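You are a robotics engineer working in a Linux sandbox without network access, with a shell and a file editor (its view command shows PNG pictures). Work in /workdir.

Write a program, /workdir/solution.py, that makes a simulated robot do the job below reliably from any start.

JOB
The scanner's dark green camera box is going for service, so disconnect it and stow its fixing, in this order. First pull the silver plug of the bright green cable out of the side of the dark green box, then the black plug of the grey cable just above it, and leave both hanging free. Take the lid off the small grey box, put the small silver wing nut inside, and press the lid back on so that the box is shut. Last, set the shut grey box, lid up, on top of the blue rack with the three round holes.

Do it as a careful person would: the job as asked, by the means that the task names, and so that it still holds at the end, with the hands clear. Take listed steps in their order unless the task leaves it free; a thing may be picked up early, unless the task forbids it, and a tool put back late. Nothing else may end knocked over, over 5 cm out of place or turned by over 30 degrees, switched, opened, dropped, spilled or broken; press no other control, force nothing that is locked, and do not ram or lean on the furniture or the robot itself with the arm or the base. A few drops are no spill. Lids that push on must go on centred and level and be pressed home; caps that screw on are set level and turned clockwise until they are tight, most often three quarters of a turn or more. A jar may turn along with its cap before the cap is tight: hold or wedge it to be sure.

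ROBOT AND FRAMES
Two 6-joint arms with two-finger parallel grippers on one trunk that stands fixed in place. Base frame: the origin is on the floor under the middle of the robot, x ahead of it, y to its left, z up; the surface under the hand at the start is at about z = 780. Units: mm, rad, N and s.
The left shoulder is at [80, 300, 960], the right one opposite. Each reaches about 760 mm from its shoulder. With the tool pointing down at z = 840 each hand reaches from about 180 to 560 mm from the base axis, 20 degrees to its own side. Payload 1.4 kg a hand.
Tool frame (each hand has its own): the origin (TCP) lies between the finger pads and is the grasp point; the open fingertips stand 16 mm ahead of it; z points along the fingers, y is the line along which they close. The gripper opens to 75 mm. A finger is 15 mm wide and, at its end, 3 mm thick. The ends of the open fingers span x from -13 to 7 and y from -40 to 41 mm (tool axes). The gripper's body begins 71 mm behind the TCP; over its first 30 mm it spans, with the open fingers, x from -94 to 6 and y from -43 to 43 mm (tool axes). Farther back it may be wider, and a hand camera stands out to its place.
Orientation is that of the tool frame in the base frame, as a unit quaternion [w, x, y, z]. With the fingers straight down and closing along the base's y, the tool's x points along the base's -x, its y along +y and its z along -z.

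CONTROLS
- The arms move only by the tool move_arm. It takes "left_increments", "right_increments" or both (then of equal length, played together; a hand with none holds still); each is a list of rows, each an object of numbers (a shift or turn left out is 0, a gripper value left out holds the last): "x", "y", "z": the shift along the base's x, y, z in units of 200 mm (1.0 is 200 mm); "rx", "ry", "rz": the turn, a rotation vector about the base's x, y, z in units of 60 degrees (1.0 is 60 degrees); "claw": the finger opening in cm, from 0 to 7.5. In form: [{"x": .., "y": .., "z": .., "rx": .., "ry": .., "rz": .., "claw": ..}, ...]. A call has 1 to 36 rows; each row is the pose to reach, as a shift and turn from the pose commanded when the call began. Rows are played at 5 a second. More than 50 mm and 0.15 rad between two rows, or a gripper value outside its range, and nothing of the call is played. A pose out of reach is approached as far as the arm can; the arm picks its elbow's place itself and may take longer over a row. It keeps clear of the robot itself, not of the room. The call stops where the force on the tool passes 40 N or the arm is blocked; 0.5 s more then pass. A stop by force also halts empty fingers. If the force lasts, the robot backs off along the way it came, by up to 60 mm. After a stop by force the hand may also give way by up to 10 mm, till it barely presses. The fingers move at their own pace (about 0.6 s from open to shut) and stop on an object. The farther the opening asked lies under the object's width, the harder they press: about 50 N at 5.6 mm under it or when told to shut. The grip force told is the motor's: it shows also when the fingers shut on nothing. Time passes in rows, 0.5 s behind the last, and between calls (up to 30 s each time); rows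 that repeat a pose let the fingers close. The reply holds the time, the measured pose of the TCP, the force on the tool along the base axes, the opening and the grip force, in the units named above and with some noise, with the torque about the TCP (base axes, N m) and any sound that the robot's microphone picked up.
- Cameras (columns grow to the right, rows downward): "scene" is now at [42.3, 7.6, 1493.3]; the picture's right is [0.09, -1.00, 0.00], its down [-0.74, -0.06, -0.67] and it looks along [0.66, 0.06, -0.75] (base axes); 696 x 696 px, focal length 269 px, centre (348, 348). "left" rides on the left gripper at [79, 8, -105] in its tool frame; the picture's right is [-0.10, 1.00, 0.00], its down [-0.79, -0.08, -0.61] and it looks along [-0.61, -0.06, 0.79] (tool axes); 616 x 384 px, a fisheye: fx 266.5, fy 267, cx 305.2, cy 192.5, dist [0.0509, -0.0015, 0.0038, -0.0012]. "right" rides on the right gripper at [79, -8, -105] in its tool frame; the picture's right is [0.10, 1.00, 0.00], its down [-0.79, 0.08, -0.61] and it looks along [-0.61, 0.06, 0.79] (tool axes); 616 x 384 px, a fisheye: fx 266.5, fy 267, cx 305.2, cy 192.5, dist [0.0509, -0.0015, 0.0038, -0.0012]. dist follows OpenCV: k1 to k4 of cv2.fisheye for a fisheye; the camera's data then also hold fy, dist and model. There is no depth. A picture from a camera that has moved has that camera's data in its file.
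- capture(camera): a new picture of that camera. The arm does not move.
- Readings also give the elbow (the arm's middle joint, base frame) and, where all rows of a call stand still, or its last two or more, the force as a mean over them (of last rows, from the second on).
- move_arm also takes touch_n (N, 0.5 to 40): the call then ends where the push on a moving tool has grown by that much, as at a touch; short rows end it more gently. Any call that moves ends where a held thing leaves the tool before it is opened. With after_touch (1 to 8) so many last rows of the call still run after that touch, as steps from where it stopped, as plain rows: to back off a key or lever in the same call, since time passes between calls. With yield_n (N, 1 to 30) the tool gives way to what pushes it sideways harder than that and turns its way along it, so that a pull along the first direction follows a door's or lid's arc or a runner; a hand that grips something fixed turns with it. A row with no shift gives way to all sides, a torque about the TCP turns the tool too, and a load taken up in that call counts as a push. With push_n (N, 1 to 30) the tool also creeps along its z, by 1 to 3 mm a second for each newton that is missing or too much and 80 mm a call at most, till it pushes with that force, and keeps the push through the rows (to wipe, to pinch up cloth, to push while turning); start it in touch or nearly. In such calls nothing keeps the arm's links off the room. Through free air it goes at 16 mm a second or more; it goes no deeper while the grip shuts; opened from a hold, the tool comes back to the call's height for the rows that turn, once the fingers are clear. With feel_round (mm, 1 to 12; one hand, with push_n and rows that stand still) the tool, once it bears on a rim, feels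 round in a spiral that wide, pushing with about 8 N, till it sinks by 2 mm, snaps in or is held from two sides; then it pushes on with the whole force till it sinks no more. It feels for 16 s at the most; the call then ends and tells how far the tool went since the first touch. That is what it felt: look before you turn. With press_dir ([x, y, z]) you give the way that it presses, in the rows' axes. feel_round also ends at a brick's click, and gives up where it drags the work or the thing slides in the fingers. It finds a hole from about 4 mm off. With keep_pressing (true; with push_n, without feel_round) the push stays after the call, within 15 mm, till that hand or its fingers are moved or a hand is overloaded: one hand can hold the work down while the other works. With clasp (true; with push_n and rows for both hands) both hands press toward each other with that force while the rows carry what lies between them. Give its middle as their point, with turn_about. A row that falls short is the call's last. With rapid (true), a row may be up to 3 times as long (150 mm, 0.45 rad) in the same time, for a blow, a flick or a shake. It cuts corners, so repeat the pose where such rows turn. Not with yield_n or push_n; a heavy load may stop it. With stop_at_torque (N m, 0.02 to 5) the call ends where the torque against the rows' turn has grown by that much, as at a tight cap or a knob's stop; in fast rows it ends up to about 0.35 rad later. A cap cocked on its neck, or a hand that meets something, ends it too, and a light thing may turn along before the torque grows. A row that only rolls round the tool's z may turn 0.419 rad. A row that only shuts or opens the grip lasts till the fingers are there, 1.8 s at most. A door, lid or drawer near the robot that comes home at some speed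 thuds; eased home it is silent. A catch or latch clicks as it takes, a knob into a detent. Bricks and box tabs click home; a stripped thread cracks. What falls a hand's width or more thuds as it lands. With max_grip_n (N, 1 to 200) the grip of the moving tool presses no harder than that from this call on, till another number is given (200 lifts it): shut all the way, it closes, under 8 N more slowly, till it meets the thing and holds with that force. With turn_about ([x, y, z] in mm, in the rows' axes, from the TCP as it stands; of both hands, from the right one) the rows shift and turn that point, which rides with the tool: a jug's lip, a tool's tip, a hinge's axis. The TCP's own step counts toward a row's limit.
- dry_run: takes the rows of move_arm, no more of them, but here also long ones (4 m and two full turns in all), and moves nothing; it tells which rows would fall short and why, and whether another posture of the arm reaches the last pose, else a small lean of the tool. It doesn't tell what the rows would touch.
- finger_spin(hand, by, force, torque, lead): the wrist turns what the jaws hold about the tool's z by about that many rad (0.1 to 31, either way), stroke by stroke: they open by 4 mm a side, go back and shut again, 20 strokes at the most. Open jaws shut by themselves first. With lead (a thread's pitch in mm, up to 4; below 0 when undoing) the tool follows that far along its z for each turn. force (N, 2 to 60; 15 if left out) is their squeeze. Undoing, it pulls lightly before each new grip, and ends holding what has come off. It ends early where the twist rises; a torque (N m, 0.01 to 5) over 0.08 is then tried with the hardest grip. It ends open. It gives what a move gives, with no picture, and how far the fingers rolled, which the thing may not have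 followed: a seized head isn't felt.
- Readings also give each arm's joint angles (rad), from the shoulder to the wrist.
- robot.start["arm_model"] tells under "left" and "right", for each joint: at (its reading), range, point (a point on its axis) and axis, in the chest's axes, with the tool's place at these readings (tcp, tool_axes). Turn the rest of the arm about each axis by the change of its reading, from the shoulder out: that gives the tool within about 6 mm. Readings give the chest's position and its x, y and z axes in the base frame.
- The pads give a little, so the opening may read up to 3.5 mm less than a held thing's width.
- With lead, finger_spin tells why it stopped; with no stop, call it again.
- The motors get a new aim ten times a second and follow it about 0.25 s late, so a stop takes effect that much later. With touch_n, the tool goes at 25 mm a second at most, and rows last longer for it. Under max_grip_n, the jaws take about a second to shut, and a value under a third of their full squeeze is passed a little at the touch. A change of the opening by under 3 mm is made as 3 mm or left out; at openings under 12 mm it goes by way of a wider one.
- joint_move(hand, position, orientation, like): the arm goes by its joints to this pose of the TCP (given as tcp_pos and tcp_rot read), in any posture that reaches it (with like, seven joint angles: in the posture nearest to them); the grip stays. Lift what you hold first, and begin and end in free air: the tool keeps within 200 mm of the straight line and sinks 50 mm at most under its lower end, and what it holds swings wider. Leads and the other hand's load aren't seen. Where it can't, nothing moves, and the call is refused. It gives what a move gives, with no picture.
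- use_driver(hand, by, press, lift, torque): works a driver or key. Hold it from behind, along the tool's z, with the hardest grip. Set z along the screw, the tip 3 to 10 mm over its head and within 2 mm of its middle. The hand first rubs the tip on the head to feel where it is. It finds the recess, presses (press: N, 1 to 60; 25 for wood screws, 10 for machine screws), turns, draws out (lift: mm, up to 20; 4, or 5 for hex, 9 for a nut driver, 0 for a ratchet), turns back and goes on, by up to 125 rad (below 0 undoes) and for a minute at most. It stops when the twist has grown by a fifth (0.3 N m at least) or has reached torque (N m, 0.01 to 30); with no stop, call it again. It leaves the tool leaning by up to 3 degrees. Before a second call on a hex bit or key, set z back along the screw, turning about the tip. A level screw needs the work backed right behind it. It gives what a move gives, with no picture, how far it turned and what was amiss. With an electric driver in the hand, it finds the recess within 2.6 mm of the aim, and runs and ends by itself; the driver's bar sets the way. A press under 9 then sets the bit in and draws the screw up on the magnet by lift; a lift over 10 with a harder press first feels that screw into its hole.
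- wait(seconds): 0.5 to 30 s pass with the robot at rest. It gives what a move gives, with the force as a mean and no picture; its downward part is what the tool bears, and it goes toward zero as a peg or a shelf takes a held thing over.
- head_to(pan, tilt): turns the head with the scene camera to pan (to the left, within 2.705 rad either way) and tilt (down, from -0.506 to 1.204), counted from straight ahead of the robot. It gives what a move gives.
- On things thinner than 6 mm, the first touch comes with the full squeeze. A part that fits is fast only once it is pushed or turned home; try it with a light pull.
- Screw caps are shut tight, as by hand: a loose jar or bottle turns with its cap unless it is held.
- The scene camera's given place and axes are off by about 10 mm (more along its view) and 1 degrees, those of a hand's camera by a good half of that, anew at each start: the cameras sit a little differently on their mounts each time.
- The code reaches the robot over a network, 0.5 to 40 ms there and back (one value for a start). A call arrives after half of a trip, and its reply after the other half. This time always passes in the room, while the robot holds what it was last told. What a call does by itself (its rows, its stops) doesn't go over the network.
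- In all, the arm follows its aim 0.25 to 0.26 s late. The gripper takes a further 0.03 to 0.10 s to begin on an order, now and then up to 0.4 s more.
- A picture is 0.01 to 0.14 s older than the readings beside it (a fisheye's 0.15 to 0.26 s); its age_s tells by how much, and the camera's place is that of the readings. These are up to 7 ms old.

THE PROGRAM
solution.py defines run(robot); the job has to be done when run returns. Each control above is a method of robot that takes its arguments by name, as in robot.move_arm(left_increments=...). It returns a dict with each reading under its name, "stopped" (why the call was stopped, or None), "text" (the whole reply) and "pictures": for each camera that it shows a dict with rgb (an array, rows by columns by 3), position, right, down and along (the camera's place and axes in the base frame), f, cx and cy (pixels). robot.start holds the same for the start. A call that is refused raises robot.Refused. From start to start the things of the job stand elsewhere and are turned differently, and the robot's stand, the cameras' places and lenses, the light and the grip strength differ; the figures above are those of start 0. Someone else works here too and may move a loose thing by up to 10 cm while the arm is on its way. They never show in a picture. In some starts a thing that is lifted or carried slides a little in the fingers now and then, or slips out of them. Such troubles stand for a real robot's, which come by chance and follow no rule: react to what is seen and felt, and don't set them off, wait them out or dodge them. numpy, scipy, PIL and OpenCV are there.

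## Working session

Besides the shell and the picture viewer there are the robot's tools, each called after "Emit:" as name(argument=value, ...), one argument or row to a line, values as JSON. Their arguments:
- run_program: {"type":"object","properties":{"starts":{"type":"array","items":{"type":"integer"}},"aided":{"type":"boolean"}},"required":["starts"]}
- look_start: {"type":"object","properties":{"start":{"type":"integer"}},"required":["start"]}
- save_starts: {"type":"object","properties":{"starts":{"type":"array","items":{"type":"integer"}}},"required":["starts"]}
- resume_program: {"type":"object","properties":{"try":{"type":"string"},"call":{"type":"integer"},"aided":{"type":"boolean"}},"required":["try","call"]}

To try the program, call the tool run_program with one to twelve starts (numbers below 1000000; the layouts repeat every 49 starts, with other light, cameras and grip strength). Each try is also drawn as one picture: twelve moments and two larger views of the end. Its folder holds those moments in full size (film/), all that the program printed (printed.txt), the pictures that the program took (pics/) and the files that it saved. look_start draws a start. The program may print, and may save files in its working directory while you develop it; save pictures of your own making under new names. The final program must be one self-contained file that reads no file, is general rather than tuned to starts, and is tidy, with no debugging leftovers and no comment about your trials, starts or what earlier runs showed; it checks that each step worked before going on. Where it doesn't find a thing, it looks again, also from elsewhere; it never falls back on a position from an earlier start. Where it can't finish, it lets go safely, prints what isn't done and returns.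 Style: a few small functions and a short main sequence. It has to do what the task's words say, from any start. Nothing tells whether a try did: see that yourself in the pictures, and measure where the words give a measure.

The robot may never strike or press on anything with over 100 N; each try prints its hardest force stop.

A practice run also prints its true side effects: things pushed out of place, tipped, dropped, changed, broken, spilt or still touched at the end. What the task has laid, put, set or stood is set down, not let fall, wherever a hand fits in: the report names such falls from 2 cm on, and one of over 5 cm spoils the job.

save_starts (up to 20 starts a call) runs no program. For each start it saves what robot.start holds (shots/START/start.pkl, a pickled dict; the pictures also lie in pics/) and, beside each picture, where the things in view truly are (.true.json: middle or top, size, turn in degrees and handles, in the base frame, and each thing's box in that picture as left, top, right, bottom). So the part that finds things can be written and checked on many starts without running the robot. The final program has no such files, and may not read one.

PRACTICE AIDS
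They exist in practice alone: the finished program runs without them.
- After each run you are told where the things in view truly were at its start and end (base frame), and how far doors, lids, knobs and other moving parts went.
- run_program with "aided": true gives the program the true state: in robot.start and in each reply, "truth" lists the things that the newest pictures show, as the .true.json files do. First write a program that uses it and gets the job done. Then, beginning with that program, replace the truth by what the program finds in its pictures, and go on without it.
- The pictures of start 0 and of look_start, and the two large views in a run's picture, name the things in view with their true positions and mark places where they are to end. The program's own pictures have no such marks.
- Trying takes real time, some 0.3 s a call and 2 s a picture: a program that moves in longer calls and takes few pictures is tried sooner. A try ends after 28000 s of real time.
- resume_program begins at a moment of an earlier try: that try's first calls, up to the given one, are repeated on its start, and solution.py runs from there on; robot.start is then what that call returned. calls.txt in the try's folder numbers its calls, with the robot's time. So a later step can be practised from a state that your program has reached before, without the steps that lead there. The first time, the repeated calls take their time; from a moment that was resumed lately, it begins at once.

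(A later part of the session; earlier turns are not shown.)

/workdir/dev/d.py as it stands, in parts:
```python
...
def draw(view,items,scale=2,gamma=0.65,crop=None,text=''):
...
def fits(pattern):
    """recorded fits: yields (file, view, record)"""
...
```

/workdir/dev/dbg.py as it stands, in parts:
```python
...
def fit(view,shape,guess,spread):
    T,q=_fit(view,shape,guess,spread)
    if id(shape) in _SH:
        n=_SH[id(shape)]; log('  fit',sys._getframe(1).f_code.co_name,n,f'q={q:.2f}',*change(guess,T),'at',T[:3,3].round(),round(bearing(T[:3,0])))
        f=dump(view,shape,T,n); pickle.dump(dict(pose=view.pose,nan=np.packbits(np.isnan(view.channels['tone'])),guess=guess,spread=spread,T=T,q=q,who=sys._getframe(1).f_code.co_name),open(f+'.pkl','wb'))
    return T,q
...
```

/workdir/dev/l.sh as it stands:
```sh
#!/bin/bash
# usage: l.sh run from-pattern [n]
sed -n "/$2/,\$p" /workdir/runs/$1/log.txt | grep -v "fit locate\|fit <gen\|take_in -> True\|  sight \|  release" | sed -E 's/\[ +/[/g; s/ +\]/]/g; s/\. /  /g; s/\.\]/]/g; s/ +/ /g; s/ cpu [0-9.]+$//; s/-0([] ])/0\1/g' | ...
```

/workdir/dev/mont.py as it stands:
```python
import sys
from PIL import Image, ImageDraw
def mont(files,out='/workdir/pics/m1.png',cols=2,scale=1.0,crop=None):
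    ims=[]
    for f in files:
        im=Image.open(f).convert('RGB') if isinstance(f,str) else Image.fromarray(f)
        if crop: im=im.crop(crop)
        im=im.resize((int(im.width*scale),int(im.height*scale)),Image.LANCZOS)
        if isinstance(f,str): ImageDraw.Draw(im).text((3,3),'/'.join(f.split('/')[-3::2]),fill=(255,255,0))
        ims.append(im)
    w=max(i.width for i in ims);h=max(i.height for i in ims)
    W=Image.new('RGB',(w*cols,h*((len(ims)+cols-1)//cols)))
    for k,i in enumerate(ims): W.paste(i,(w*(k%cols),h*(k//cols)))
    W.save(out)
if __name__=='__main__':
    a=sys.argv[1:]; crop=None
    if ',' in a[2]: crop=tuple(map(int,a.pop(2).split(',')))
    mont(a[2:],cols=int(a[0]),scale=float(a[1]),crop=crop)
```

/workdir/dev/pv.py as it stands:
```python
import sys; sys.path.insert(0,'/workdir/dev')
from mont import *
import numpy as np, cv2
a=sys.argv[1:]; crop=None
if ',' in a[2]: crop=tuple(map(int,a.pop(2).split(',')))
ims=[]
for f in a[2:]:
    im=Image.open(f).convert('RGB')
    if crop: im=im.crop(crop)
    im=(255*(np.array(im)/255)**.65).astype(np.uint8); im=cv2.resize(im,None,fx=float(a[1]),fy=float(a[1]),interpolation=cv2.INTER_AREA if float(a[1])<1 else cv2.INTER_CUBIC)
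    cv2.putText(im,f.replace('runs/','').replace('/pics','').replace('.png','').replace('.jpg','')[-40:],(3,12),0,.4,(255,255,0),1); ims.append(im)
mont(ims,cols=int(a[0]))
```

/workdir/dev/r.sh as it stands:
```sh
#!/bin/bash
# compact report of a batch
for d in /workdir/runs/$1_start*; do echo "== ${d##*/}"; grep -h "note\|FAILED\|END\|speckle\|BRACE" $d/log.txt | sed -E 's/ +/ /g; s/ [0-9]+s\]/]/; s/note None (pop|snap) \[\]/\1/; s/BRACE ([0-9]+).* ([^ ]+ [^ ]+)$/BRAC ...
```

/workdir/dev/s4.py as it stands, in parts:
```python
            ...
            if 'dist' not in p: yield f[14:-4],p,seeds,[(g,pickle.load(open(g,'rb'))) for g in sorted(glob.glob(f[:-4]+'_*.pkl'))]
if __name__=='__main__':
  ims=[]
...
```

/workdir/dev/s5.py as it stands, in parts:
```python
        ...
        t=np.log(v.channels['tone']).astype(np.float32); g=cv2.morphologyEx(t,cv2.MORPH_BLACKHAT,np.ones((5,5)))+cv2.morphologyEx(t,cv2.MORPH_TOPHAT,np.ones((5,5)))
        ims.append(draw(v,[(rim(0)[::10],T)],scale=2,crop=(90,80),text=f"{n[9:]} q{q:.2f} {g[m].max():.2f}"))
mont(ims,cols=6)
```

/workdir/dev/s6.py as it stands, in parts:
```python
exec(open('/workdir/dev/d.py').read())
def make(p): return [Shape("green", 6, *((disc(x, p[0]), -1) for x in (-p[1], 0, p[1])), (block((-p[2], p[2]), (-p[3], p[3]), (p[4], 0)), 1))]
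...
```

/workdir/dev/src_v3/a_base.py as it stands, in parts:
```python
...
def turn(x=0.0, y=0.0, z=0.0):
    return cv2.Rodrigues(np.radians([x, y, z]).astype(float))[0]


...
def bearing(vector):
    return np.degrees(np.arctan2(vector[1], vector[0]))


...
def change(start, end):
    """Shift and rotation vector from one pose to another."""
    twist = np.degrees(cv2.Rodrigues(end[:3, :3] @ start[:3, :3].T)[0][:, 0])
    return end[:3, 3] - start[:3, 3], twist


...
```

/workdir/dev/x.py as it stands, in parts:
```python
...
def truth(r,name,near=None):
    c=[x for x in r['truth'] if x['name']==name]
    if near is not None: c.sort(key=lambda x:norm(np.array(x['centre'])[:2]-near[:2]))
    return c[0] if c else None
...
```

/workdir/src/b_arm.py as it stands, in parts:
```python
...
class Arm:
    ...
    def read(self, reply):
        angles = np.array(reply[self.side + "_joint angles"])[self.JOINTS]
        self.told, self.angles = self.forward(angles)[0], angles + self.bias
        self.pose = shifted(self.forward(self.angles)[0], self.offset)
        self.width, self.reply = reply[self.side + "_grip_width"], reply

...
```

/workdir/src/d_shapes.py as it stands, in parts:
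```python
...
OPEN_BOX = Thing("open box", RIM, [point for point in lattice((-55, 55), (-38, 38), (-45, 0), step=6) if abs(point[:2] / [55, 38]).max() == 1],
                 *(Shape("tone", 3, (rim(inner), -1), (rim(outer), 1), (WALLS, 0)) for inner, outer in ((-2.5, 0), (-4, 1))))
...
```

Emit:
run_program(
  starts=[2,3,13,29,11,16],
  aided=true,
)

```text
start 2: the program ran to its end; ended at 363 s after 257 calls; force stops 0; side effects: none; picture: runs/044_start2/film.png
truly, at the start (base frame, mm): data plug middle [650.0, 226.0, 1226.0], turned -120.0 degrees; trigger plug middle [659.0, 231.0, 1268.0], turned -120.0 degrees; parts box middle [460.0, -205.0, 802.0], turned -90.0 degrees; wing nut middle [472.0, -71.0, 790.0], turned 54.0 degrees; blue component rack middle [780.0, -261.0, 830.0], turned -153.0 degrees; parts box lid middle [460.0, 245.0, 835.0], turned -90.0 degrees; parts box middle [460.0, 245.0, 802.0], turned -90.0 degrees; parts box lid middle [460.0, -205.0, 835.0], turned -90.0 degrees; black scanner lead middle [762.0, 447.0, 937.0]; spray can button middle [655.0, 615.0, 927.0], slid to -0.0 (shut 0.0, open 4.0); matting spray can middle [655.0, 615.0, 848.0], turned -90.0 degrees; black link cable middle [707.0, 389.0, 1161.0]; green data cable middle [654.0, 291.0, 1241.0]
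truly, at the end (base frame, mm): data plug middle [652.0, 245.0, 1178.0], turned -129.0 degrees; trigger plug middle [656.0, 236.0, 1243.0], turned -125.0 degrees; parts box middle [727.0, -288.0, 848.0], turned -114.0 degrees; wing nut middle [725.0, -288.0, 840.0], turned -24.0 degrees; blue component rack middle [780.0, -261.0, 830.0], turned -153.0 degrees; gauge block middle [420.0, 770.0, 794.0], turned -85.0 degrees
truly, parts that move: spray can button slides from 0 (shut) to 4 (open) mm: -0 at the start, -0 to -0 on the way, -0 at the end; camera box data socket slides from 0 (shut) to 0 (open) mm: -0 at the start, -0 to -0 on the way, 0 at the end; camera box trigger socket slides from 0 (shut) to 0 (open) mm: 0 at the start, 0 to 0 on the way, 0 at the end
The job is done.

start 3: the program ran to its end; ended at 392 s after 257 calls; force stops 3, the hardest at 40 N; side effects: none; picture: runs/044_start3/film.png
truly, at the start (base frame, mm): data plug middle [700.0, 176.0, 1226.0], turned -120.0 degrees; trigger plug middle [709.0, 181.0, 1268.0], turned -120.0 degrees; parts box middle [461.0, -100.0, 802.0], turned -90.0 degrees; wing nut middle [568.0, 76.0, 790.0], turned -82.0 degrees; blue component rack middle [706.0, -293.0, 830.0], turned 90.0 degrees; parts box lid middle [461.0, 350.0, 835.0], turned -90.0 degrees; parts box middle [461.0, 350.0, 802.0], turned -90.0 degrees; parts box lid middle [461.0, -100.0, 835.0], turned -90.0 degrees; spray can button middle [705.0, 565.0, 927.0], slid to -0.0 (shut 0.0, open 4.0); matting spray can middle [705.0, 565.0, 848.0], turned -90.0 degrees; black scanner lead middle [812.0, 397.0, 937.0]; gauge block middle [470.0, 720.0, 794.0], turned -85.0 degrees
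truly, at the end (base frame, mm): data plug middle [703.0, 195.0, 1178.0], turned -128.0 degrees; trigger plug middle [706.0, 188.0, 1231.0], turned -132.0 degrees; parts box middle [499.0, -199.0, 802.0], turned -50.0 degrees; wing nut middle [622.0, 132.0, 790.0], turned -47.0 degrees; blue component rack middle [706.0, -293.0, 830.0], turned 90.0 degrees
truly, parts that move: spray can button slides from 0 (shut) to 4 (open) mm: -0 at the start, -0 to -0 on the way, -0 at the end; camera box data socket slides from 0 (shut) to 0 (open) mm: -0 at the start, -0 to -0 on the way, 0 at the end; camera box trigger socket slides from 0 (shut) to 0 (open) mm: 0 at the start, 0 to 0 on the way, 0 at the end
Could not put the wing nut in the box: a move was stopped: stopped in row 1 (left hand): the force on the tool passed its limit at 40 N (the readings are from after the stop); the commanded pose is now the measured one
Could not let go: a move was stopped: stopped in row 1 (left hand): the force on the tool passed its limit at 40 N (the readings are from after the stop); the commanded pose is now the measured one
Could not put the wing nut in the box: the wing nut is not where it was seen
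Could not put the wing nut in the box: it is out of reach
Could not let go: a move was stopped: stopped in row 4 (left hand): the force on the tool passed its limit at 40 N (the readings are from after the stop); the commanded pose is now the measured one
Not done: put the wing nut in the box; press the lid on; set the box on the rack

start 13: the program ran to its end; ended at 457 s after 349 calls; force stops 0; side effects: none; picture: runs/044_start13/film.png
truly, at the start (base frame, mm): data plug middle [655.0, -335.0, 1226.0], turned -165.0 degrees; trigger plug middle [665.0, -338.0, 1268.0], turned -165.0 degrees; parts box middle [366.0, -436.0, 802.0], turned -135.0 degrees; wing nut middle [477.0, -320.0, 790.0], turned -57.0 degrees; blue component rack middle [511.0, -663.0, 830.0], turned 47.0 degrees; parts box lid middle [366.0, -436.0, 835.0], turned -135.0 degrees; parts box lid middle [684.0, -118.0, 835.0], turned -135.0 degrees; parts box middle [684.0, -118.0, 802.0], turned -135.0 degrees; camera box data socket middle [663.0, -368.0, 1226.0], slid to -0.0 (shut 0.0, open 0.0)
truly, at the end (base frame, mm): data plug middle [670.0, -323.0, 1178.0], turned -174.0 degrees; trigger plug middle [668.0, -331.0, 1240.0], turned -169.0 degrees; parts box middle [473.0, -706.0, 848.0], turned -144.0 degrees; wing nut middle [473.0, -707.0, 840.0], turned -55.0 degrees; blue component rack middle [511.0, -663.0, 830.0], turned 47.0 degrees
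truly, parts that move: camera box data socket slides from 0 (shut) to 0 (open) mm: -0 at the start, -0 to -0 on the way, 0 at the end; camera box trigger socket slides from 0 (shut) to 0 (open) mm: 0 at the start, 0 to 0 on the way, 0 at the end; spray can button slides from 0 (shut) to 4 (open) mm: -0 at the start, -0 to -0 on the way, -0 at the end; turning ring rack turns from 0 (shut) to 180 (open) degrees: -0 at the start, -0 to -0 on the way, -0 at the end
Could not put the wing nut in the box: the wing nut is not where it was seen
Could not press the lid on: the lid did not go home
The job is done.

start 29: the program ran to its end; ended at 568 s after 411 calls; force stops 2, the hardest at 40 N; side effects: none; picture: runs/044_start29/film.png
truly, at the start (base frame, mm): data plug middle [335.0, 655.0, 1226.0], turned -75.0 degrees; trigger plug middle [338.0, 665.0, 1268.0], turned -75.0 degrees; parts box middle [419.0, 348.0, 802.0], turned -45.0 degrees; wing nut middle [296.0, 419.0, 790.0], turned -110.0 degrees; blue component rack middle [735.0, 352.0, 830.0], turned 42.0 degrees; parts box lid middle [419.0, 348.0, 835.0], turned -45.0 degrees
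truly, at the end (base frame, mm): data plug middle [323.0, 670.0, 1177.0], turned -84.0 degrees; trigger plug middle [332.0, 666.0, 1242.0], turned -80.0 degrees; parts box middle [405.0, 301.0, 802.0], turned -108.0 degrees; blue component rack middle [735.0, 352.0, 830.0], turned 42.0 degrees; parts box lid middle [100.0, 666.0, 835.0], turned -45.0 degrees; parts box middle [100.0, 666.0, 802.0], turned -45.0 degrees
truly, parts that move: camera box data socket slides from 0 (shut) to 0 (open) mm: -0 at the start, -0 to -0 on the way, 0 at the end; camera box trigger socket slides from 0 (shut) to 0 (open) mm: 0 at the start, 0 to 0 on the way, 0 at the end; spray can button slides from 0 (shut) to 4 (open) mm: -0 at the start, -0 to -0 on the way, -0 at the end
Could not put the wing nut in the box: a move was stopped: stopped in row 1 (left hand): the force on the tool passed its limit at 40 N (the readings are from after the stop); the commanded pose is now the measured one
Could not let go: a move was stopped: stopped in row 1 (left hand): the force on the tool passed its limit at 40 N (the readings are from after the stop); the commanded pose is now the measured one
Could not press the lid on: the lid did not go home
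Could not press the lid on: the box is not where it was seen
Could not press the lid on: the box is not where it was seen
Not done: press the lid on; set the box on the rack

start 11: the program ran to its end; ended at 371 s after 290 calls; force stops 0; side effects: none; picture: runs/044_start11/film.png
truly, at the start (base frame, mm): data plug middle [650.0, 276.0, 1226.0], turned -120.0 degrees; trigger plug middle [659.0, 281.0, 1268.0], turned -120.0 degrees; parts box middle [460.0, 81.0, 802.0], turned -90.0 degrees; wing nut middle [558.0, 258.0, 790.0], turned -45.0 degrees; blue component rack middle [743.0, -9.0, 830.0], turned 135.0 degrees; parts box lid middle [460.0, 81.0, 835.0], turned -90.0 degrees; parts box lid middle [460.0, 531.0, 835.0], turned -90.0 degrees; parts box middle [460.0, 531.0, 802.0], turned -90.0 degrees; black scanner lead middle [762.0, 497.0, 937.0]; black link cable middle [707.0, 439.0, 1161.0]; green data cable middle [654.0, 341.0, 1241.0]; camera box data socket middle [679.0, 259.0, 1226.0], slid to -0.0 (shut 0.0, open 0.0); spray can button middle [655.0, 665.0, 927.0], slid to -0.0 (shut 0.0, open 4.0)
truly, at the end (base frame, mm): data plug middle [653.0, 295.0, 1178.0], turned -128.0 degrees; trigger plug middle [656.0, 286.0, 1242.0], turned -125.0 degrees; parts box middle [687.0, 40.0, 848.0], turned -96.0 degrees; blue component rack middle [743.0, -9.0, 830.0], turned 135.0 degrees; parts box lid middle [460.0, 531.0, 835.0], turned -90.0 degrees
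truly, parts that move: camera box data socket slides from 0 (shut) to 0 (open) mm: -0 at the start, -0 to -0 on the way, 0 at the end; spray can button slides from 0 (shut) to 4 (open) mm: -0 at the start, -0 to -0 on the way, -0 at the end; camera box trigger socket slides from 0 (shut) to 0 (open) mm: 0 at the start, 0 to 0 on the way, 0 at the end
Could not put the wing nut in the box: the wing nut is not where it was seen
The job is done.

start 16: the program ran to its end; ended at 210 s after 152 calls; force stops 0; side effects: none; picture: runs/044_start16/film.png
truly, at the start (base frame, mm): data plug middle [650.0, 276.0, 1226.0], turned -120.0 degrees; trigger plug middle [659.0, 281.0, 1268.0], turned -120.0 degrees; parts box middle [460.0, -136.0, 802.0], turned -90.0 degrees; wing nut middle [518.0, -110.0, 790.0], turned 90.0 degrees; blue component rack middle [717.0, -244.0, 830.0], turned 74.0 degrees; parts box lid middle [460.0, 314.0, 835.0], turned -90.0 degrees; parts box middle [460.0, 314.0, 802.0], turned -90.0 degrees; parts box lid middle [460.0, -136.0, 835.0], turned -90.0 degrees; black scanner lead middle [762.0, 497.0, 937.0]; black link cable middle [707.0, 439.0, 1161.0]; green data cable middle [654.0, 341.0, 1241.0]; camera box data socket middle [679.0, 259.0, 1226.0], slid to -0.0 (shut 0.0, open 0.0)
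truly, at the end (base frame, mm): data plug middle [653.0, 295.0, 1178.0], turned -129.0 degrees; trigger plug middle [656.0, 286.0, 1243.0], turned -125.0 degrees; parts box middle [417.0, -224.0, 802.0], turned -54.0 degrees; wing nut middle [518.0, -110.0, 790.0], turned 90.0 degrees; blue component rack middle [717.0, -244.0, 830.0], turned 74.0 degrees
truly, parts that move: camera box data socket slides from 0 (shut) to 0 (open) mm: -0 at the start, -0 to -0 on the way, 0 at the end; camera box trigger socket slides from 0 (shut) to 0 (open) mm: 0 at the start, 0 to 0 on the way, 0 at the end
Could not take the lid off the box: the box is not where it was seen
Could not take the lid off the box: a move was stopped: stopped in row 4 (right hand): the held thing left the tool; the commanded pose is now the measured one
Could not take the lid off the box: a move was stopped: stopped in row 4 (right hand): the held thing left the tool; the commanded pose is now the measured one
Not done: take the lid off the box; put the wing nut in the box; press the lid on; set the box on the rack
```

```bash
cd /workdir; dev/r.sh 044
```

```text
== 044_start11
[13] pop [28] pop [77] pop [79] BRACE 1 -28,-3,-8,24,5, [121] FAILED Failed('the wing nut is not where it was seen') ['stow_nut'] [171] spk 0.36  [174] spk 0.51  [215] snap [290] END cpu 34 
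== 044_start13
[15] pop [32] pop [80] pop [82] BRACE 1 9,3,-7,-7,3, [125] FAILED Failed('the wing nut is not where it was seen') ['stow_nut'] [174] spk 0.40  [243] FAILED Failed('the lid did not go home') ['shut_box'] [285] snap [349] END cpu 67 
== 044_start16
[13] pop [30] pop [77] FAILED Failed('the box is not where it was seen') ['open_box', 'sight'] [117] note  4 (right hand): the held thing left the tool None [] [117] FAILED Failed('a move was stopped:  4 (right hand): the held thing left the tool') ['open_box', 'lift', 'reach', 'move', 'play'] [143] note  4 (right hand): the held thing left the tool None [] [143] FAILED Failed('a move was stopped:  4 (right hand): the held thing left the tool') ['open_box', 'lift', 'reach', 'move', 'play'] [152] END cpu 34 
== 044_start2
[12] pop [29] pop [81] pop [83] BRACE 1 26,-2,-11,-23,3, [152] spk 0.62  [194] snap [257] END cpu 60 
== 044_start29
[17] pop [37] pop [90] pop [92] BRACE 4 2,-4,-2,-2,1, -37,-7,-21,33,6, [140] note None None ['left hand out of reach, approa'] [142] note None None ['left hand out of reach, approa'] [143] note None None ['left hand out of reach, approa'] [215] note None None ['left hand out of reach, approa'] [218] note  1 (left hand): the force on the tool passed its limit at 40 N (the readings are from after the stop) None [] [218] FAILED Failed('a move was stopped:  1 (left hand): the force on the tool passed its limit at 40 N (the readings are from after the stop)') ['stow_nut', 'seek_nut', 'travel', 'reach', 'move', 'pl [219] note  1 (left hand): the force on the tool passed its limit at 40 N (the readings are from after the stop) None [] [219] FAILED Failed('a move was stopped:  1 (left hand): the force on the tool passed its limit at 40 N (the readings are from after the stop)') ['let_go', 'release',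 'move', 'play'] [269] spk 0.49  [342] note None None ['left hand out of reach, approa'] [343] FAILED Failed('the lid did not go home') ['shut_box'] [381] FAILED Failed('the box is not where it was seen') ['shut_box', 'take', 'sight'] [403] FAILED Failed('the box is not where it was seen') ['shut_box', 'take', 'sight'] [411] END cpu 69 
== 044_start3
[13] pop [30] pop [80] pop [82] BRACE 1 25,-1,-5,-23,3, [139] note  1 (left hand): the force on the tool passed its limit at 40 N (the readings are from after the stop) None [] [139] FAILED Failed('a move was stopped:  1 (left hand): the force on the tool passed its limit at 40 N (the readings are from after the stop)') ['stow_nut', 'set_down', 'travel', 'reach', 'move', 'pl [142] note  1 (left hand): the force on the tool passed its limit at 40 N (the readings are from after the stop) None [] [142] FAILED Failed('a move was stopped:  1 (left hand): the force on the tool passed its limit at 40 N (the readings are from after the stop)') ['let_go', 'set_down', 'travel', 'move', 'play'] [162] spk 0.21  [165] spk 0.20  [171] spk 0.19  [177] spk 0.12  [203] FAILED Failed('the wing nut is not where it was seen') ['stow_nut'] [212] spk 0.20  [215] spk 0.21  [221] spk 0.28  [227] spk 0.15  [246] FAILED Failed('it is out of reach') ['stow_nut', 'cheapest'] [250] note  4 (left hand): the force on the tool passed its limit at 40 N (the readings are from after the stop) None ['left hand out of reach, approa'] [250] FAILED Failed('a move was stopped:  4 (left hand): the force on the tool passed its limit at 40 N (the readings are from after the stop)') ['let_go', 'release', 'move', 'play'] [257] END cpu 85 
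```

```bash
cd /workdir; dev/l.sh 044_start3 "STEP take" 70; sed -n '78,90p' runs/044_start3/calls.txt | cut -c1-200
```

```text
[35 46s] STEP take the lid off the box
[43 61s] cheapest -> (right, 270, 20, [500 -200 825] [0 0 -48.7]) 
[50 72s] fit sight box q=0.79 [-4.7 8.8 2.9] [1 -0.2 -3.1] at [463 -96 828] -92
[54 76s] fit sight box q=0.81 [-0.9 0.9 0] [0.3 0 0.2] at [467 -104 825] -88
[57 80s] close_on right box [5 -2.1 21.4] [159.8 0.4 -90] (44, 54) -> | now [464.8 -103.2 846.8] [179.7 20.2 -178.4] w 48.8 
[61 83s] TRUE box [464, -98, 838] -90.0 1 | lid [464, -99, 871] -90.0 1
[61 83s] fit check_load box q=0.84 [-0.3 2.2 0.1] [0 -0.9 0.1] at [470 -102 862] -89
[61 83s] fit lift openbox q=0.53 [15.8 -5 -0.1] [-0.4 -3.2 -0.5] at [483 -110 825] -89
[61 83s] lift right True -> True | now [467.3 -102.6 883.4] [179.4 20.8 -178.8] w 48.8 
[66 88s] TRUE box [490, -195, 828] -50.0 1 | lid [491, -195, 861] -50.0 1
[66 88s] fit check_load box q=0.71 [0.1 0 0] [-0.1 0.3 -0.1] at [498 -199 850] -49
[68 92s] set_down right [500 -200 825] [0 0 -48.7] -> | now [502.4 -202.1 846.4] [-179.8 20.3 -138.5] w 48.8 
[76 103s] TRUE box [496, -195, 804] -50.0 0 | lid [496, -195, 837] -50.0 0
[76 103s] fit sight box q=0.84 [-15.8 -8 31.5] [-6 -0.9 -0.6] at [488 -208 858] -49
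[80 109s] note None pop []
[82 112s] prise right left -> True | now [500.9 -202.1 881.7] [179.8 19.8 -139] w 48.8 
[82 112s] BRACE 1 25,-1,-5,-23,3,
[88 123s] TRUE box [497, -197, 802] -50.0 0 | lid [491, -196, 870] -50.0 1
[88 123s] fit check_load box q=0.64 [-0.4 -0.7 0.1] [0.4 0.1 -0.7] at [499 -201 860] -50
[88 123s] fit lift openbox q=0.83 [5.5 -2.3 -1.4] [-0.9 0.1 0] at [505 -202 824] -49
[88 123s] lift right False -> False | now [497.2 -202.8 882.9] [179.1 20.1 -139.1] w 48.8 
[88 123s] cheapest -> [500 -400 780] [0 0 -103.6] 
[93 131s] TRUE lid [493, -390, 816] -104.0 1
[93 131s] fit check_load lid q=0.69 [-2.8 1.9 -0.5] [-1.5 5.4 -1.4] at [497 -399 806] -105
[95 134s] set_down right [500 -400 780] [0 0 -103.6] -> | now [501.6 -402.7 806.6] [177.5 25.1 167.4] w 48.8 
[99 139s] STEP put the wing nut in the box
[113 160s] TRUE lid [498, -392, 790] -103.0 0
[113 160s] fit sight openbox q=0.83 [0.7 -0.2 1.9] [1.2 0.3 -1.1] at [505 -203 827] -50
[120 166s] TRUE lid [461, 350, 835] -90.0 0 | box [461, 350, 802] -90.0 0
[120 166s] nut s=0.56 [-2 -1 0] at [568 77 780] 104
[120 166s] cheapest 45 -> ([6.7 3.9 16.2] [180 40 30], [504.1 -202.9 782] [0 0 100.7]) 
[125 171s] nut s=1.00 [-2 4 0] at [566 81 780] 100
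[133 178s] close_on left wing nut [4.5 0 17.4] [-157.2 33.8 37] (1, 42) -> | now [559.9 86.5 793] [-179.8 39.5 134.4] w 1.8 
[139 188s] note stopped in row 1 (left hand): the force on the tool passed its limit at 40 N (the readings are from after the stop); the commanded pose is now the measure
[139 188s] FAILED Failed('a move was stopped: stopped in row 1 (left hand): the force on the tool passed its limit at 40 N (the readings are from after the stop); the com
[139 188s] STEP let go
[142 191s] note stopped in row 1 (left hand): the force on the tool passed its limit at 40 N (the readings are from after the stop); the commanded pose is now the measure
[142 191s] FAILED Failed('a move was stopped: stopped in row 1 (left hand): the force on the tool passed its limit at 40 N (the readings are from after the stop); the com
[142 191s] STEP let go
[152 203s] set_down left [566.2 80.7 780] [0 0 104] -> | now [561.5 86 793.3] [-180 40.2 134] w 1.8 
[159 214s] STEP put the wing nut in the box
[162 216s] TRUE box [499, -199, 802] -50.0 0 | nut [573, 74, 790] -47.0 0
[162 216s] speckle [505.5 -204.6 825] [0 0 -49.4] -> 0.21 
[165 229s] speckle [502.9 -202.2 825] [0 0 -49.7] -> 0.20 
[171 239s] speckle [501.4 -188.2 825] [0 0 130.3] -> 0.19 
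[177 264s] speckle [508.5 -198.3 825] [0 0 130.4] -> 0.12 
[191 286s] fit sight openbox q=0.83 [-2.9 1.7 -1.1] [0 0 -0.3] at [503 -203 824] 130
[196 291s] nut s=0.67 [-3 -1 0] at [578 72 780] 136
[196 291s] cheapest 45 -> ([7.7 0 16.2] [180 40 0], [505.6 -204.7 782] [0 0 130.6]) 
[203 297s] TRUE nut [622, 132, 790] -47.0 0
[203 297s] nut s=0.01 [-20 -13 0] at [558 59 780] 172
[203 297s] FAILED Failed('the wing nut is not where it was seen') ['stow_nut']
[203 297s] STEP let go
[209 307s] STEP put the wing nut in the box
[212 309s] speckle [505.5 -204.5 825] [0 0 130.6] -> 0.20 
[215 315s] speckle [502.6 -201.8 825] [0 0 130.4] -> 0.21 
[221 326s] speckle [506.6 -191.7 825] [0 0 130.6] -> 0.28 
[227 350s] speckle [509.6 -195.4 825] [0 0 130.7] -> 0.15 
[241 371s] fit sight openbox q=0.79 [7.9 -5.1 4.6] [0.3 -0.3 0.6] at [513 -210 830] 131
[246 378s] nut s=0.72 [-7 3 0] at [622 137 780] 132
[246 378s] FAILED Failed('it is out of reach') ['stow_nut', 'cheapest']
[246 378s] STEP let go
[250 382s] note stopped in row 4 (left hand): the force on the tool passed its limit at 40 N (the readings are from after the stop); the commanded pose is now the measure
[250 382s] FAILED Failed('a move was stopped: stopped in row 4 (left hand): the force on the tool passed its limit at 40 N (the readings are from after the stop); the com
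[250 382s] STEP let go
[257 392s] END
78 106.5 s move_arm
79 107.4 s move_arm
80 109.3 s move_arm
81 111.3 s move_arm
82 112.4 s move_arm
83 115.7 s move_arm
84 120.2 s move_arm
85 121.3 s move_arm
86 122.1 s move_arm
87 123.1 s wait
88 123.1 s capture
89 125.6 s move_arm
90 128.3 s move_arm
```

```bash
cd /workdir; dev/l.sh 044_start16 "STEP take" 70 | grep -v "STEP let\|FAILED"; sed -n '115,119p' runs/044_start16/calls.txt; ls runs/044_start16/film
```

```text
[35 46s] STEP take the lid off the box
[43 61s] cheapest -> (right, 270, 20, [425 -225 825] [0 0 -55.2]) 
[50 75s] fit sight box q=0.76 [4 0.8 -1.1] [0.1 1.9 -0.2] at [460 -140 824] -92
[53 79s] fit sight box q=0.81 [-0.9 1.2 -0.6] [-0.1 0.1 0.1] at [455 -139 824] -92
[56 82s] close_on right box [5.4 0.3 20.4] [160 -0.1 -90] (44, 54) -> | now [454.9 -140.9 845.7] [179.9 20.1 178.1] w 49.0 
[60 86s] TRUE box [460, -137, 836] -90.0 0 | lid [460, -137, 869] -90.0 0
[60 86s] fit check_load box q=0.78 [-0.1 -0.3 0.4] [-0.4 -0.7 -0.1] at [456 -140 860] -92
[60 86s] fit lift openbox q=0.48 [13.4 -10 -3.6] [0.1 -2.2 1.1] at [469 -150 821] -91
[60 86s] lift right True -> True | now [454.4 -139.9 880.5] [179.8 20.1 178.3] w 49.0
[65 92s] TRUE box [430, -221, 829] -54.0 0 | lid [430, -221, 862] -54.0 0
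[65 92s] fit check_load box q=0.72 [0.1 -0.1 -0.1] [0.1 0.5 0.1] at [425 -226 851] -56
[69 97s] set_down right [425 -225 825] [0 0 -55.2] -> | now [424.9 -227.3 845.3] [-179.7 19.8 -145.3] w 49.0 
[77 109s] TRUE box [431, -223, 805] -54.0 0 | nut [518, -110, 790] 90.0 0 | lid [431, -223, 838] -54.0 0
[77 109s] fit sight box q=0.53 [16.6 3.3 -15.4] [-2.4 6.8 2.3] at [442 -224 810] -53
[89 126s] TRUE box [431, -222, 828] -54.0 0 | lid [430, -222, 861] -54.0 0
[89 126s] fit check_load box q=0.72 [-0.1 0 0] [-0.1 -0.1 0] at [425 -225 850] -55
[91 130s] set_down right [425 -225 825] [0 0 -55.2] -> | now [424.7 -225.5 845.3] [-179.9 19.9 -144.9] w 49.0 
[98 140s] STEP take the lid off the box
[102 142s] TRUE box [431, -221, 802] -53.0 0
[102 142s] cheapest -> (right, 90, 20, [425 -300 825] [0 0 -58.7]) 
[109 155s] TRUE lid [431, -221, 835] -53.0 0
[109 155s] fit sight box q=0.74 [-1.3 -1.3 -0.7] [-0.7 0.7 -0.6] at [426 -227 824] -55
[113 159s] fit sight box q=0.79 [-0.6 -0.4 0] [0.1 0 0] at [426 -226 825] -54
[116 163s] close_on right box [5.1 0.1 21.5] [159.9 -0.2 -89.9] (44, 54) -> | now [424.4 -228 846.4] [-179.6 20 -144.4] w 49.0 
[117 164s] note stopped in row 4 (right hand): the held thing left the tool; the commanded pose is now the measured one None []
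[125 175s] STEP take the lid off the box
[128 177s] TRUE box [426, -224, 802] -53.0 0
[128 177s] cheapest -> (right, 90, 30, [475 25 825] [0 0 -33.5])
[135 190s] TRUE lid [426, -224, 835] -53.0 0
[135 190s] fit sight box q=0.81 [1.4 2 0.3] [0.3 -0.4 0.3] at [422 -226 825] -54
[139 193s] fit sight box q=0.74 [-0.6 0.5 0.5] [0.1 -0.1 -0.1] at [420 -228 825] -55
[142 197s] close_on right box [6.5 -1.3 19.9] [150.1 0.2 -90] (44, 54) -> | now [417.6 -229.1 845.6] [179.8 30.2 -144.6] w 49.0 
[143 199s] note stopped in row 4 (right hand): the held thing left the tool; the commanded pose is now the measured one None []
[152 210s] TRUE box [417, -224, 802] -54.0 0
[152 210s] END
115 161.5 s move_arm
116 163.0 s move_arm
117 164.3 s move_arm
118 165.0 s move_arm
119 165.7 s move_arm
00_0s.png
01_16s.png
02_33s.png
03_50s.png
04_61s.png
05_79s.png
06_103s.png
07_124s.png
08_142s.png
09_169s.png
10_197s.png
11_210s.png
```

```bash
cd /workdir; dev/l.sh 044_start13 "STEP press" 48 | grep -v "STEP let\|FAILED"
```

```text
[174 234s] STEP press the lid on
[177 237s] cheapest -> (right, 90, 10, [321.6 -351.1 825] [0 0 -72.2]) 
[184 246s] fit sight lid q=0.90 [0 -3.6 1.8] [-0.4 -0.8 0.3] at [397 -529 782] -124
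[187 248s] fit sight lid q=0.91 [0 -0.1 0.4] [0.3 -0.1 0] at [397 -526 780] -124
[190 252s] close_on right lid [2.9 0.9 21.8] [169.8 -0.1 -90] (44, 54) -> | now [394.6 -526.2 801.2] [-179.9 10.1 145.9] w 49.0 
[197 260s] TRUE lid [335, -354, 872] -73.0 1
[197 260s] fit check_load lid q=0.64 [0.7 -1.2 0.5] [0.9 0.4 -0.1] at [322 -352 860] -72
[197 260s] fit lift openbox q=0.72 [-0.4 2.9 0.3] [-1.4 -3 -1.2] at [321 -348 825] -73
[197 260s] lift right False -> False | now [323.9 -353.7 881.5] [178 7.8 -162.7] w 49.0 
[209 274s] TRUE box [333, -348, 802] -72.0 0 | nut [334, -348, 794] 17.0 0 | lid [330, -347, 874] -73.0 3
[209 274s] fit check_load lid q=0.64 [-1.5 0.3 0.9] [-1.9 1.4 -0.3] at [320 -347 862] -74
[209 274s] fit lift openbox q=0.66 [-1.2 1.7 -1] [-0.9 -0.6 -0.3] at [320 -346 824] -74
[209 274s] lift right False -> False | now [320.2 -348 883.2] [179.8 10.1 -163.2] w 49.0
[221 288s] TRUE box [331, -347, 802] -73.0 0 | nut [332, -347, 794] 17.0 0 | lid [330, -346, 872] -74.0 3
[221 288s] fit check_load lid q=0.65 [0.3 -0.7 -0.6] [1.5 3.4 0.4] at [320 -347 859] -73
[221 288s] fit lift openbox q=0.69 [-2.2 1.3 -0.2] [-0.3 -0.7 -0.2] at [318 -345 825] -74
[221 288s] lift right False -> False | now [320.2 -347.3 880.3] [179.5 11.4 -163.3] w 49.0 
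[233 303s] TRUE box [328, -344, 802] -73.0 0 | nut [328, -344, 794] 17.0 0 | lid [325, -342, 874] -75.0 5
[233 303s] fit check_load lid q=0.56 [-1.1 -0.3 0.2] [-0.8 3.7 -0.4] at [316 -344 860] -74
[233 303s] fit lift openbox q=0.69 [-3.1 2.3 -2] [-0.7 -0.7 -0.7] at [315 -343 823] -75
[233 303s] lift right False -> False | now [315.8 -344.1 883] [-178.7 14.6 -163.4] w 49.0
[249 322s] TRUE box [328, -343, 802] -73.0 0 | nut [329, -343, 794] 17.0 0 | lid [324, -340, 863] -75.0 6
[249 322s] fit check_load lid q=0.60 [-1.2 -0.1 0.5] [-1.4 3.5 -0.7] at [314 -343 850] -75
[252 326s] set_down right [314.7 -342.9 825] [0 0 -74.6] -> | now [313.8 -341 847.6] [-178.3 18.9 -163.4] w 49.0 
[259 337s] STEP press the lid on
[263 340s] TRUE box [329, -342, 802] -73.0 0 | nut [330, -342, 794] 17.0 0
[263 340s] cheapest -> (right, 270, 20, [312.5 -341.4 825] [0 0 104.9]) 
[270 356s] TRUE lid [325, -340, 835] -75.0 0
[270 356s] fit sight box q=0.74 [-0.8 4.8 -3.7] [3.7 5.5 0.9] at [312 -337 821] 106
[273 358s] fit sight box q=0.77 [-0.8 0.2 -0.5] [0.3 0.3 0] at [312 -341 824] 105
[276 363s] close_on right box [3.3 -0.3 21] [-160.1 0 89.9] (44, 54) -> | now [308.7 -342.3 845.6] [180 19.9 -165.1] w 49.0 
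[279 365s] TRUE box [330, -345, 802] -73.0 0 | nut [331, -345, 794] 16.0 0 | lid [326, -340, 869] -74.0 0
[279 365s] fit check_load box q=0.58 [-2.2 0.1 0.8] [-1.4 -1.9 -0.2] at [311 -341 861] 105
[279 365s] fit lift openbox q=0.64 [4.2 -5 -0.9] [-0.6 1.6 1.7] at [317 -346 824] 107
[279 365s] lift right False -> False | now [307.4 -342.2 881.4] [179.6 21.6 -165.5] w 49.0
[285 374s] note None snap []
[289 378s] TRUE box [328, -345, 836] -74.0 2 | nut [329, -345, 827] 16.0 2 | lid [329, -345, 868] -73.0 2
[289 378s] fit check_load lid q=0.68 [-0.3 0.1 -0.2] [0.1 -0.2 0.7] at [315 -346 859] 107
[289 378s] fit lift openbox q=0.48 [11.2 -4.4 -2.9] [0.4 -1.8 -0.1] at [328 -351 822] 107
[289 378s] lift right True -> True | now [311.4 -346.9 880.6] [179.9 19.5 -163.5] w 49.0 
[294 384s] TRUE box [330, -344, 826] -74.0 2 | nut [330, -345, 817] 15.0 2 | lid [331, -344, 859] -73.0 2
[294 384s] fit check_load box q=0.69 [-0.4 -0.2 0.8] [-1.1 -0.9 -1.1] at [316 -346 850] 106
[298 389s] set_down right [316.7 -346.5 825] [0 0 106.6] -> | now [321.9 -349.5 847.2] [179.8 21 -163.2] w 49.0 
[302 393s] STEP set the box on the rack
[307 400s] TRUE box [342, -347, 802] -73.0 0 | nut [342, -347, 794] 16.0 0
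[307 400s] cheapest -> (right, 270, 30, [452.2 -705.1 871] [0 0 38])
```

```bash
cd /workdir; rm -f pics/m1.png; python3 dev/pv.py 2 1.7 130,0,490,230 runs/044_start13/d/{197,233}_*.jpg $(ls runs/044_start29/d/*lid.jpg | tail -4 | head -1) $(ls runs/044_start29/d/*openbox.jpg | grep "d/30\|d/31" | head -1); dev/l.sh 044_start29 "STEP press" 34 | grep -v "STEP let\|FAILED\|lift left"
```

```text
[269 364s] STEP press the lid on
[272 367s] cheapest -> (left, 90, 20, [405 307.3 825] [0 0 -119.1]) 
[280 378s] fit sight lid q=0.90 [-1 2.7 0.9] [0.9 -0.9 -0.4] at [518 512 781] -67
[283 380s] fit sight lid q=0.96 [0.7 0.3 0.7] [0.4 0 0] at [519 510 781] -67
[286 384s] close_on left lid [6 -1.4 19.2] [159.9 0.1 -90] (44, 54) -> | now [519.1 510 799.9] [-179.7 20.7 -156.3] w 48.9 
[295 394s] TRUE lid [392, 299, 870] -119.0 1
[295 394s] fit check_load lid q=0.81 [-0.7 1.7 0.1] [0.1 0 0.1] at [405 309 860] -119
[295 394s] fit lift openbox q=0.81 [-1 -2 3.6] [-0.2 -5.7 2.5] at [404 305 829] -116
[307 410s] TRUE box [388, 295, 802] -118.0 0 | nut [387, 298, 794] 167.0 0 | lid [386, 296, 876] -117.0 3
[307 410s] fit check_load lid q=0.84 [-1.3 0.4 0.4] [1.6 3.4 0.3] at [402 307 860] -116
[307 410s] fit lift openbox q=0.80 [-4.6 -0.2 -3.4] [0.3 -0.6 1] at [399 305 822] -115
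[319 426s] TRUE box [386, 295, 802] -117.0 0 | nut [385, 297, 794] 168.0 0 | lid [380, 294, 875] -116.0 4
[319 426s] fit check_load lid q=0.82 [-0.1 0.8 -0.3] [1.1 5.3 -0.1] at [399 306 860] -115
[319 426s] fit lift openbox q=0.79 [0.1 -0.6 -1.4] [-0.4 -1.3 1.7] at [400 305 824] -114
[333 445s] TRUE box [384, 294, 802] -116.0 0 | nut [383, 297, 794] 170.0 0 | lid [377, 294, 880] -113.0 6
[333 445s] fit check_load lid q=0.89 [-1.3 0.5 0.4] [1.9 4.2 0.9] at [398 304 862] -113
[333 445s] fit lift openbox q=0.80 [-1.8 -1.3 -3.6] [0.5 -1.2 2.3] at [398 303 821] -111
[342 457s] note None None ['left hand out of reach, approa']
[353 468s] TRUE box [396, 297, 802] -111.0 0 | nut [395, 300, 794] 175.0 0 | lid [383, 294, 872] -111.0 11
[353 468s] fit check_load lid q=0.79 [-0.5 -0.1 0] [0.9 1.4 0.6] at [407 303 853] -111
[359 475s] set_down left [397.7 303.3 825] [0 0 -111.5] -> | now [411.7 305.8 845.6] [176.7 38.8 155.3] w 48.9 
[366 487s] STEP press the lid on
[370 490s] TRUE box [405, 301, 802] -108.0 0 | nut [403, 303, 794] 178.0 0
[370 490s] cheapest -> (left, 270, 20, [412.2 309.7 825] [0 0 72]) 
[381 515s] TRUE lid [397, 299, 835] -108.0 0
[381 515s] fit sight box q=0.70 [3.2 -15.6 -20.7] [-2.7 0 1.4] at [415 294 804] 73
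```

View /workdir/pics/m1.png

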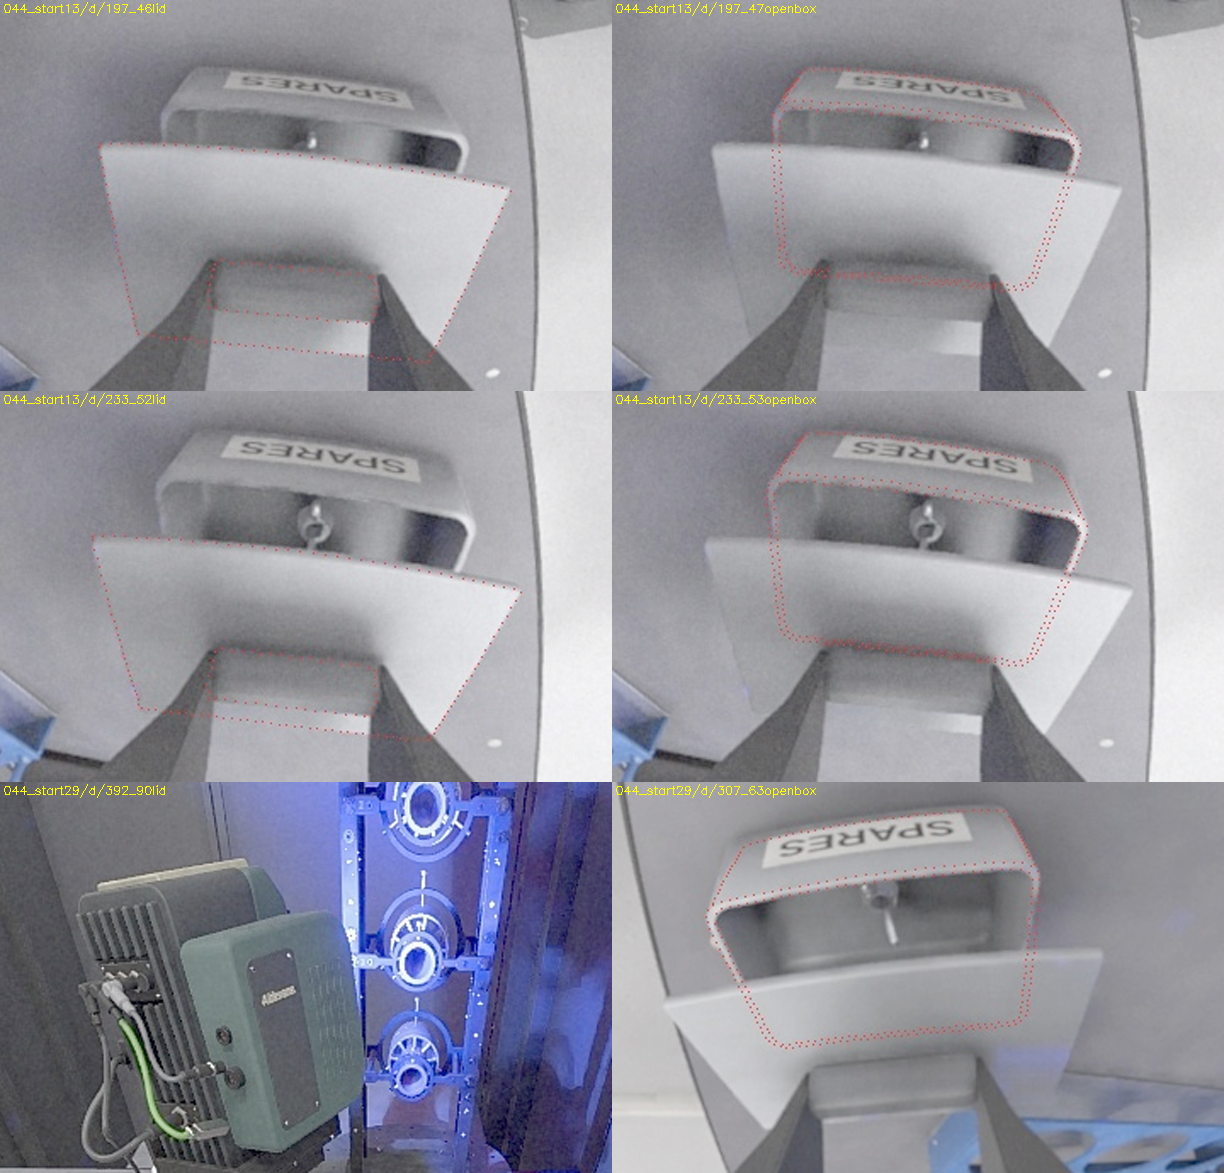

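```bash
cd /workdir; cat > dev/s7.py <<'E'
exec(open('/workdir/dev/d.py').read())
def lifts(pats):
  for pat in pats:
    for f,v,r in fits(pat+'/d/*openbox'):
        if r['who']!='lift': continue
        run,n=f.split('/d/'); p=pickle.load(open(f'runs/{run}/d/{n[:3]}.pic','rb'))
        b,l=truth(p,'parts box',r['T'][:3,3]),truth(p,'parts box lid',r['T'][:3,3])
        L=[x for x in (pickle.load(open(g,'rb')) for g in glob.glob(f'runs/{run}/d/{n[:3]}_*.pkl')) if x['who']=='check_load'][0]
        if b and l: yield f,v,r,L,b,l
if __name__=='__main__':
  ims=[]
  for f,v,r,L,b,l in lifts(['039*','044*']):
    if b['centre'][2]<810 and l['tilt']<2:
        o=[]
        for s in (2,0.05):
            T,q=fit(v,OPEN_BOX.shape,r['guess'],(10,10,4,s,s,5))
            R=turn(z=bearing(T[:3,3]-v.pose[:3,3]))
            o+=[f'q{q:.2f}',((T[:3,3]-L['T'][:3,3])-(np.array(b['centre'])-l['centre']+[0,0,33]))@R,change(r['guess'],T)[1]@R,'|']
            if '29' in f[:12] or '13/d/197' in f: ims.append(draw(v,[(OPEN_BOX.shape,T)],scale=2.6,crop=(230,170)))
        print(f[:17],*o)
  mont(ims,cols=2)
E
rm -f pics/m1.png; python3 dev/s7.py
```

```text
039_start1/d/269_ q0.86 [ 0.6 -0.7 -1.5] [0.4 1.7 1.9] | q0.74 [ 0.4 -0.8 -0.5] [-0.   0.   1.4] |
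039_start1/d/353_ q0.83 [ 0.4  0.8 -2.1] [ 0.9  1.7 -0.4] | q0.69 [ 0.   0.8 -0.7] [ 0.   0.  -1.2] |
039_start1/d/365_ q0.93 [ 1.9  0.1 -1.6] [ 0.2 -0.1 -0.2] | q0.93 [ 2.   0.2 -1.7] [ 0.  -0.  -0.3] |
039_start5/d/198_ q0.91 [-1.4  0.1 -0.4] [-0.1  0.8 -0.6] | q0.85 [-1.1  0.  -0.3] [-0.   0.  -0.6] |
039_start8/d/090_ q0.87 [-0.3  0.7 -1.1] [0.3 1.7 2.2] | q0.78 [-0.5  0.6  0.1] [0.  0.  1.8] |
039_start8/d/176_ q0.88 [ 0.   1.  -1.5] [0.8 1.2 0.1] | q0.80 [-0.   1.1 -0.7] [-0.   0.  -0.4] |
044_start11/d/085 q0.85 [ 0.6  0.5 -1.7] [-0.1  0.8 -0.3] | q0.83 [ 0.5  0.5 -1.2] [-0.   0.  -0.3] |
044_start11/d/197 q0.83 [0.9 0.5 1.3] [ 0.  -6.1  0.1] | q0.75 [-1.   0.5 -0.2] [0.  0.  0.1] |
044_start11/d/209 q0.94 [-3.9 -0.6  0.8] [1.5 4.3 3. ] | q0.67 [-1.4 -0.3  0.5] [-0.  -0.   1.3] |
044_start13/d/197 q0.72 [-0.9  0.6  1.8] [-2.5 -2.1 -1.2] | q0.64 [-0.8  0.2 -0.1] [-0.  -0.  -0.2] |
044_start13/d/279 q0.64 [ 1.7 -1.3 -2.5] [-0.2  1.7  1.7] | q0.59 [ 1.4 -1.5 -1.5] [0.  0.  1.2] |
044_start2/d/090_ q0.92 [-2.7 -1.4 -0.8] [-0.1  1.6 -1.3] | q0.76 [-2.7 -1.5  0.2] [-0.   0.  -1.1] |
044_start2/d/176_ q1.00 [-1.  -0.1 -0.9] [-0.3  1.6 -0.7] | q0.74 [-0.8 -0.1 -0.4] [-0.   0.  -0.7] |
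044_start2/d/188_ q0.90 [ 0.7 -0.3 -1.5] [-0.3  0.  -0.3] | q0.90 [ 0.7 -0.4 -1.6] [-0.   0.  -0.1] |
044_start29/d/295 q0.81 [ 0.1 -0.9  3.2] [ 3.3 -4.7  2.5] | q0.72 [ 0.2 -0.8 -0.1] [-0.   0.   1.1] |
044_start3/d/088_ q0.83 [ 0.5 -0.7 -1.3] [-0.6  0.7  0. ] | q0.79 [ 0.2 -0.9 -0.6] [-0.   0.   0.2] |
```

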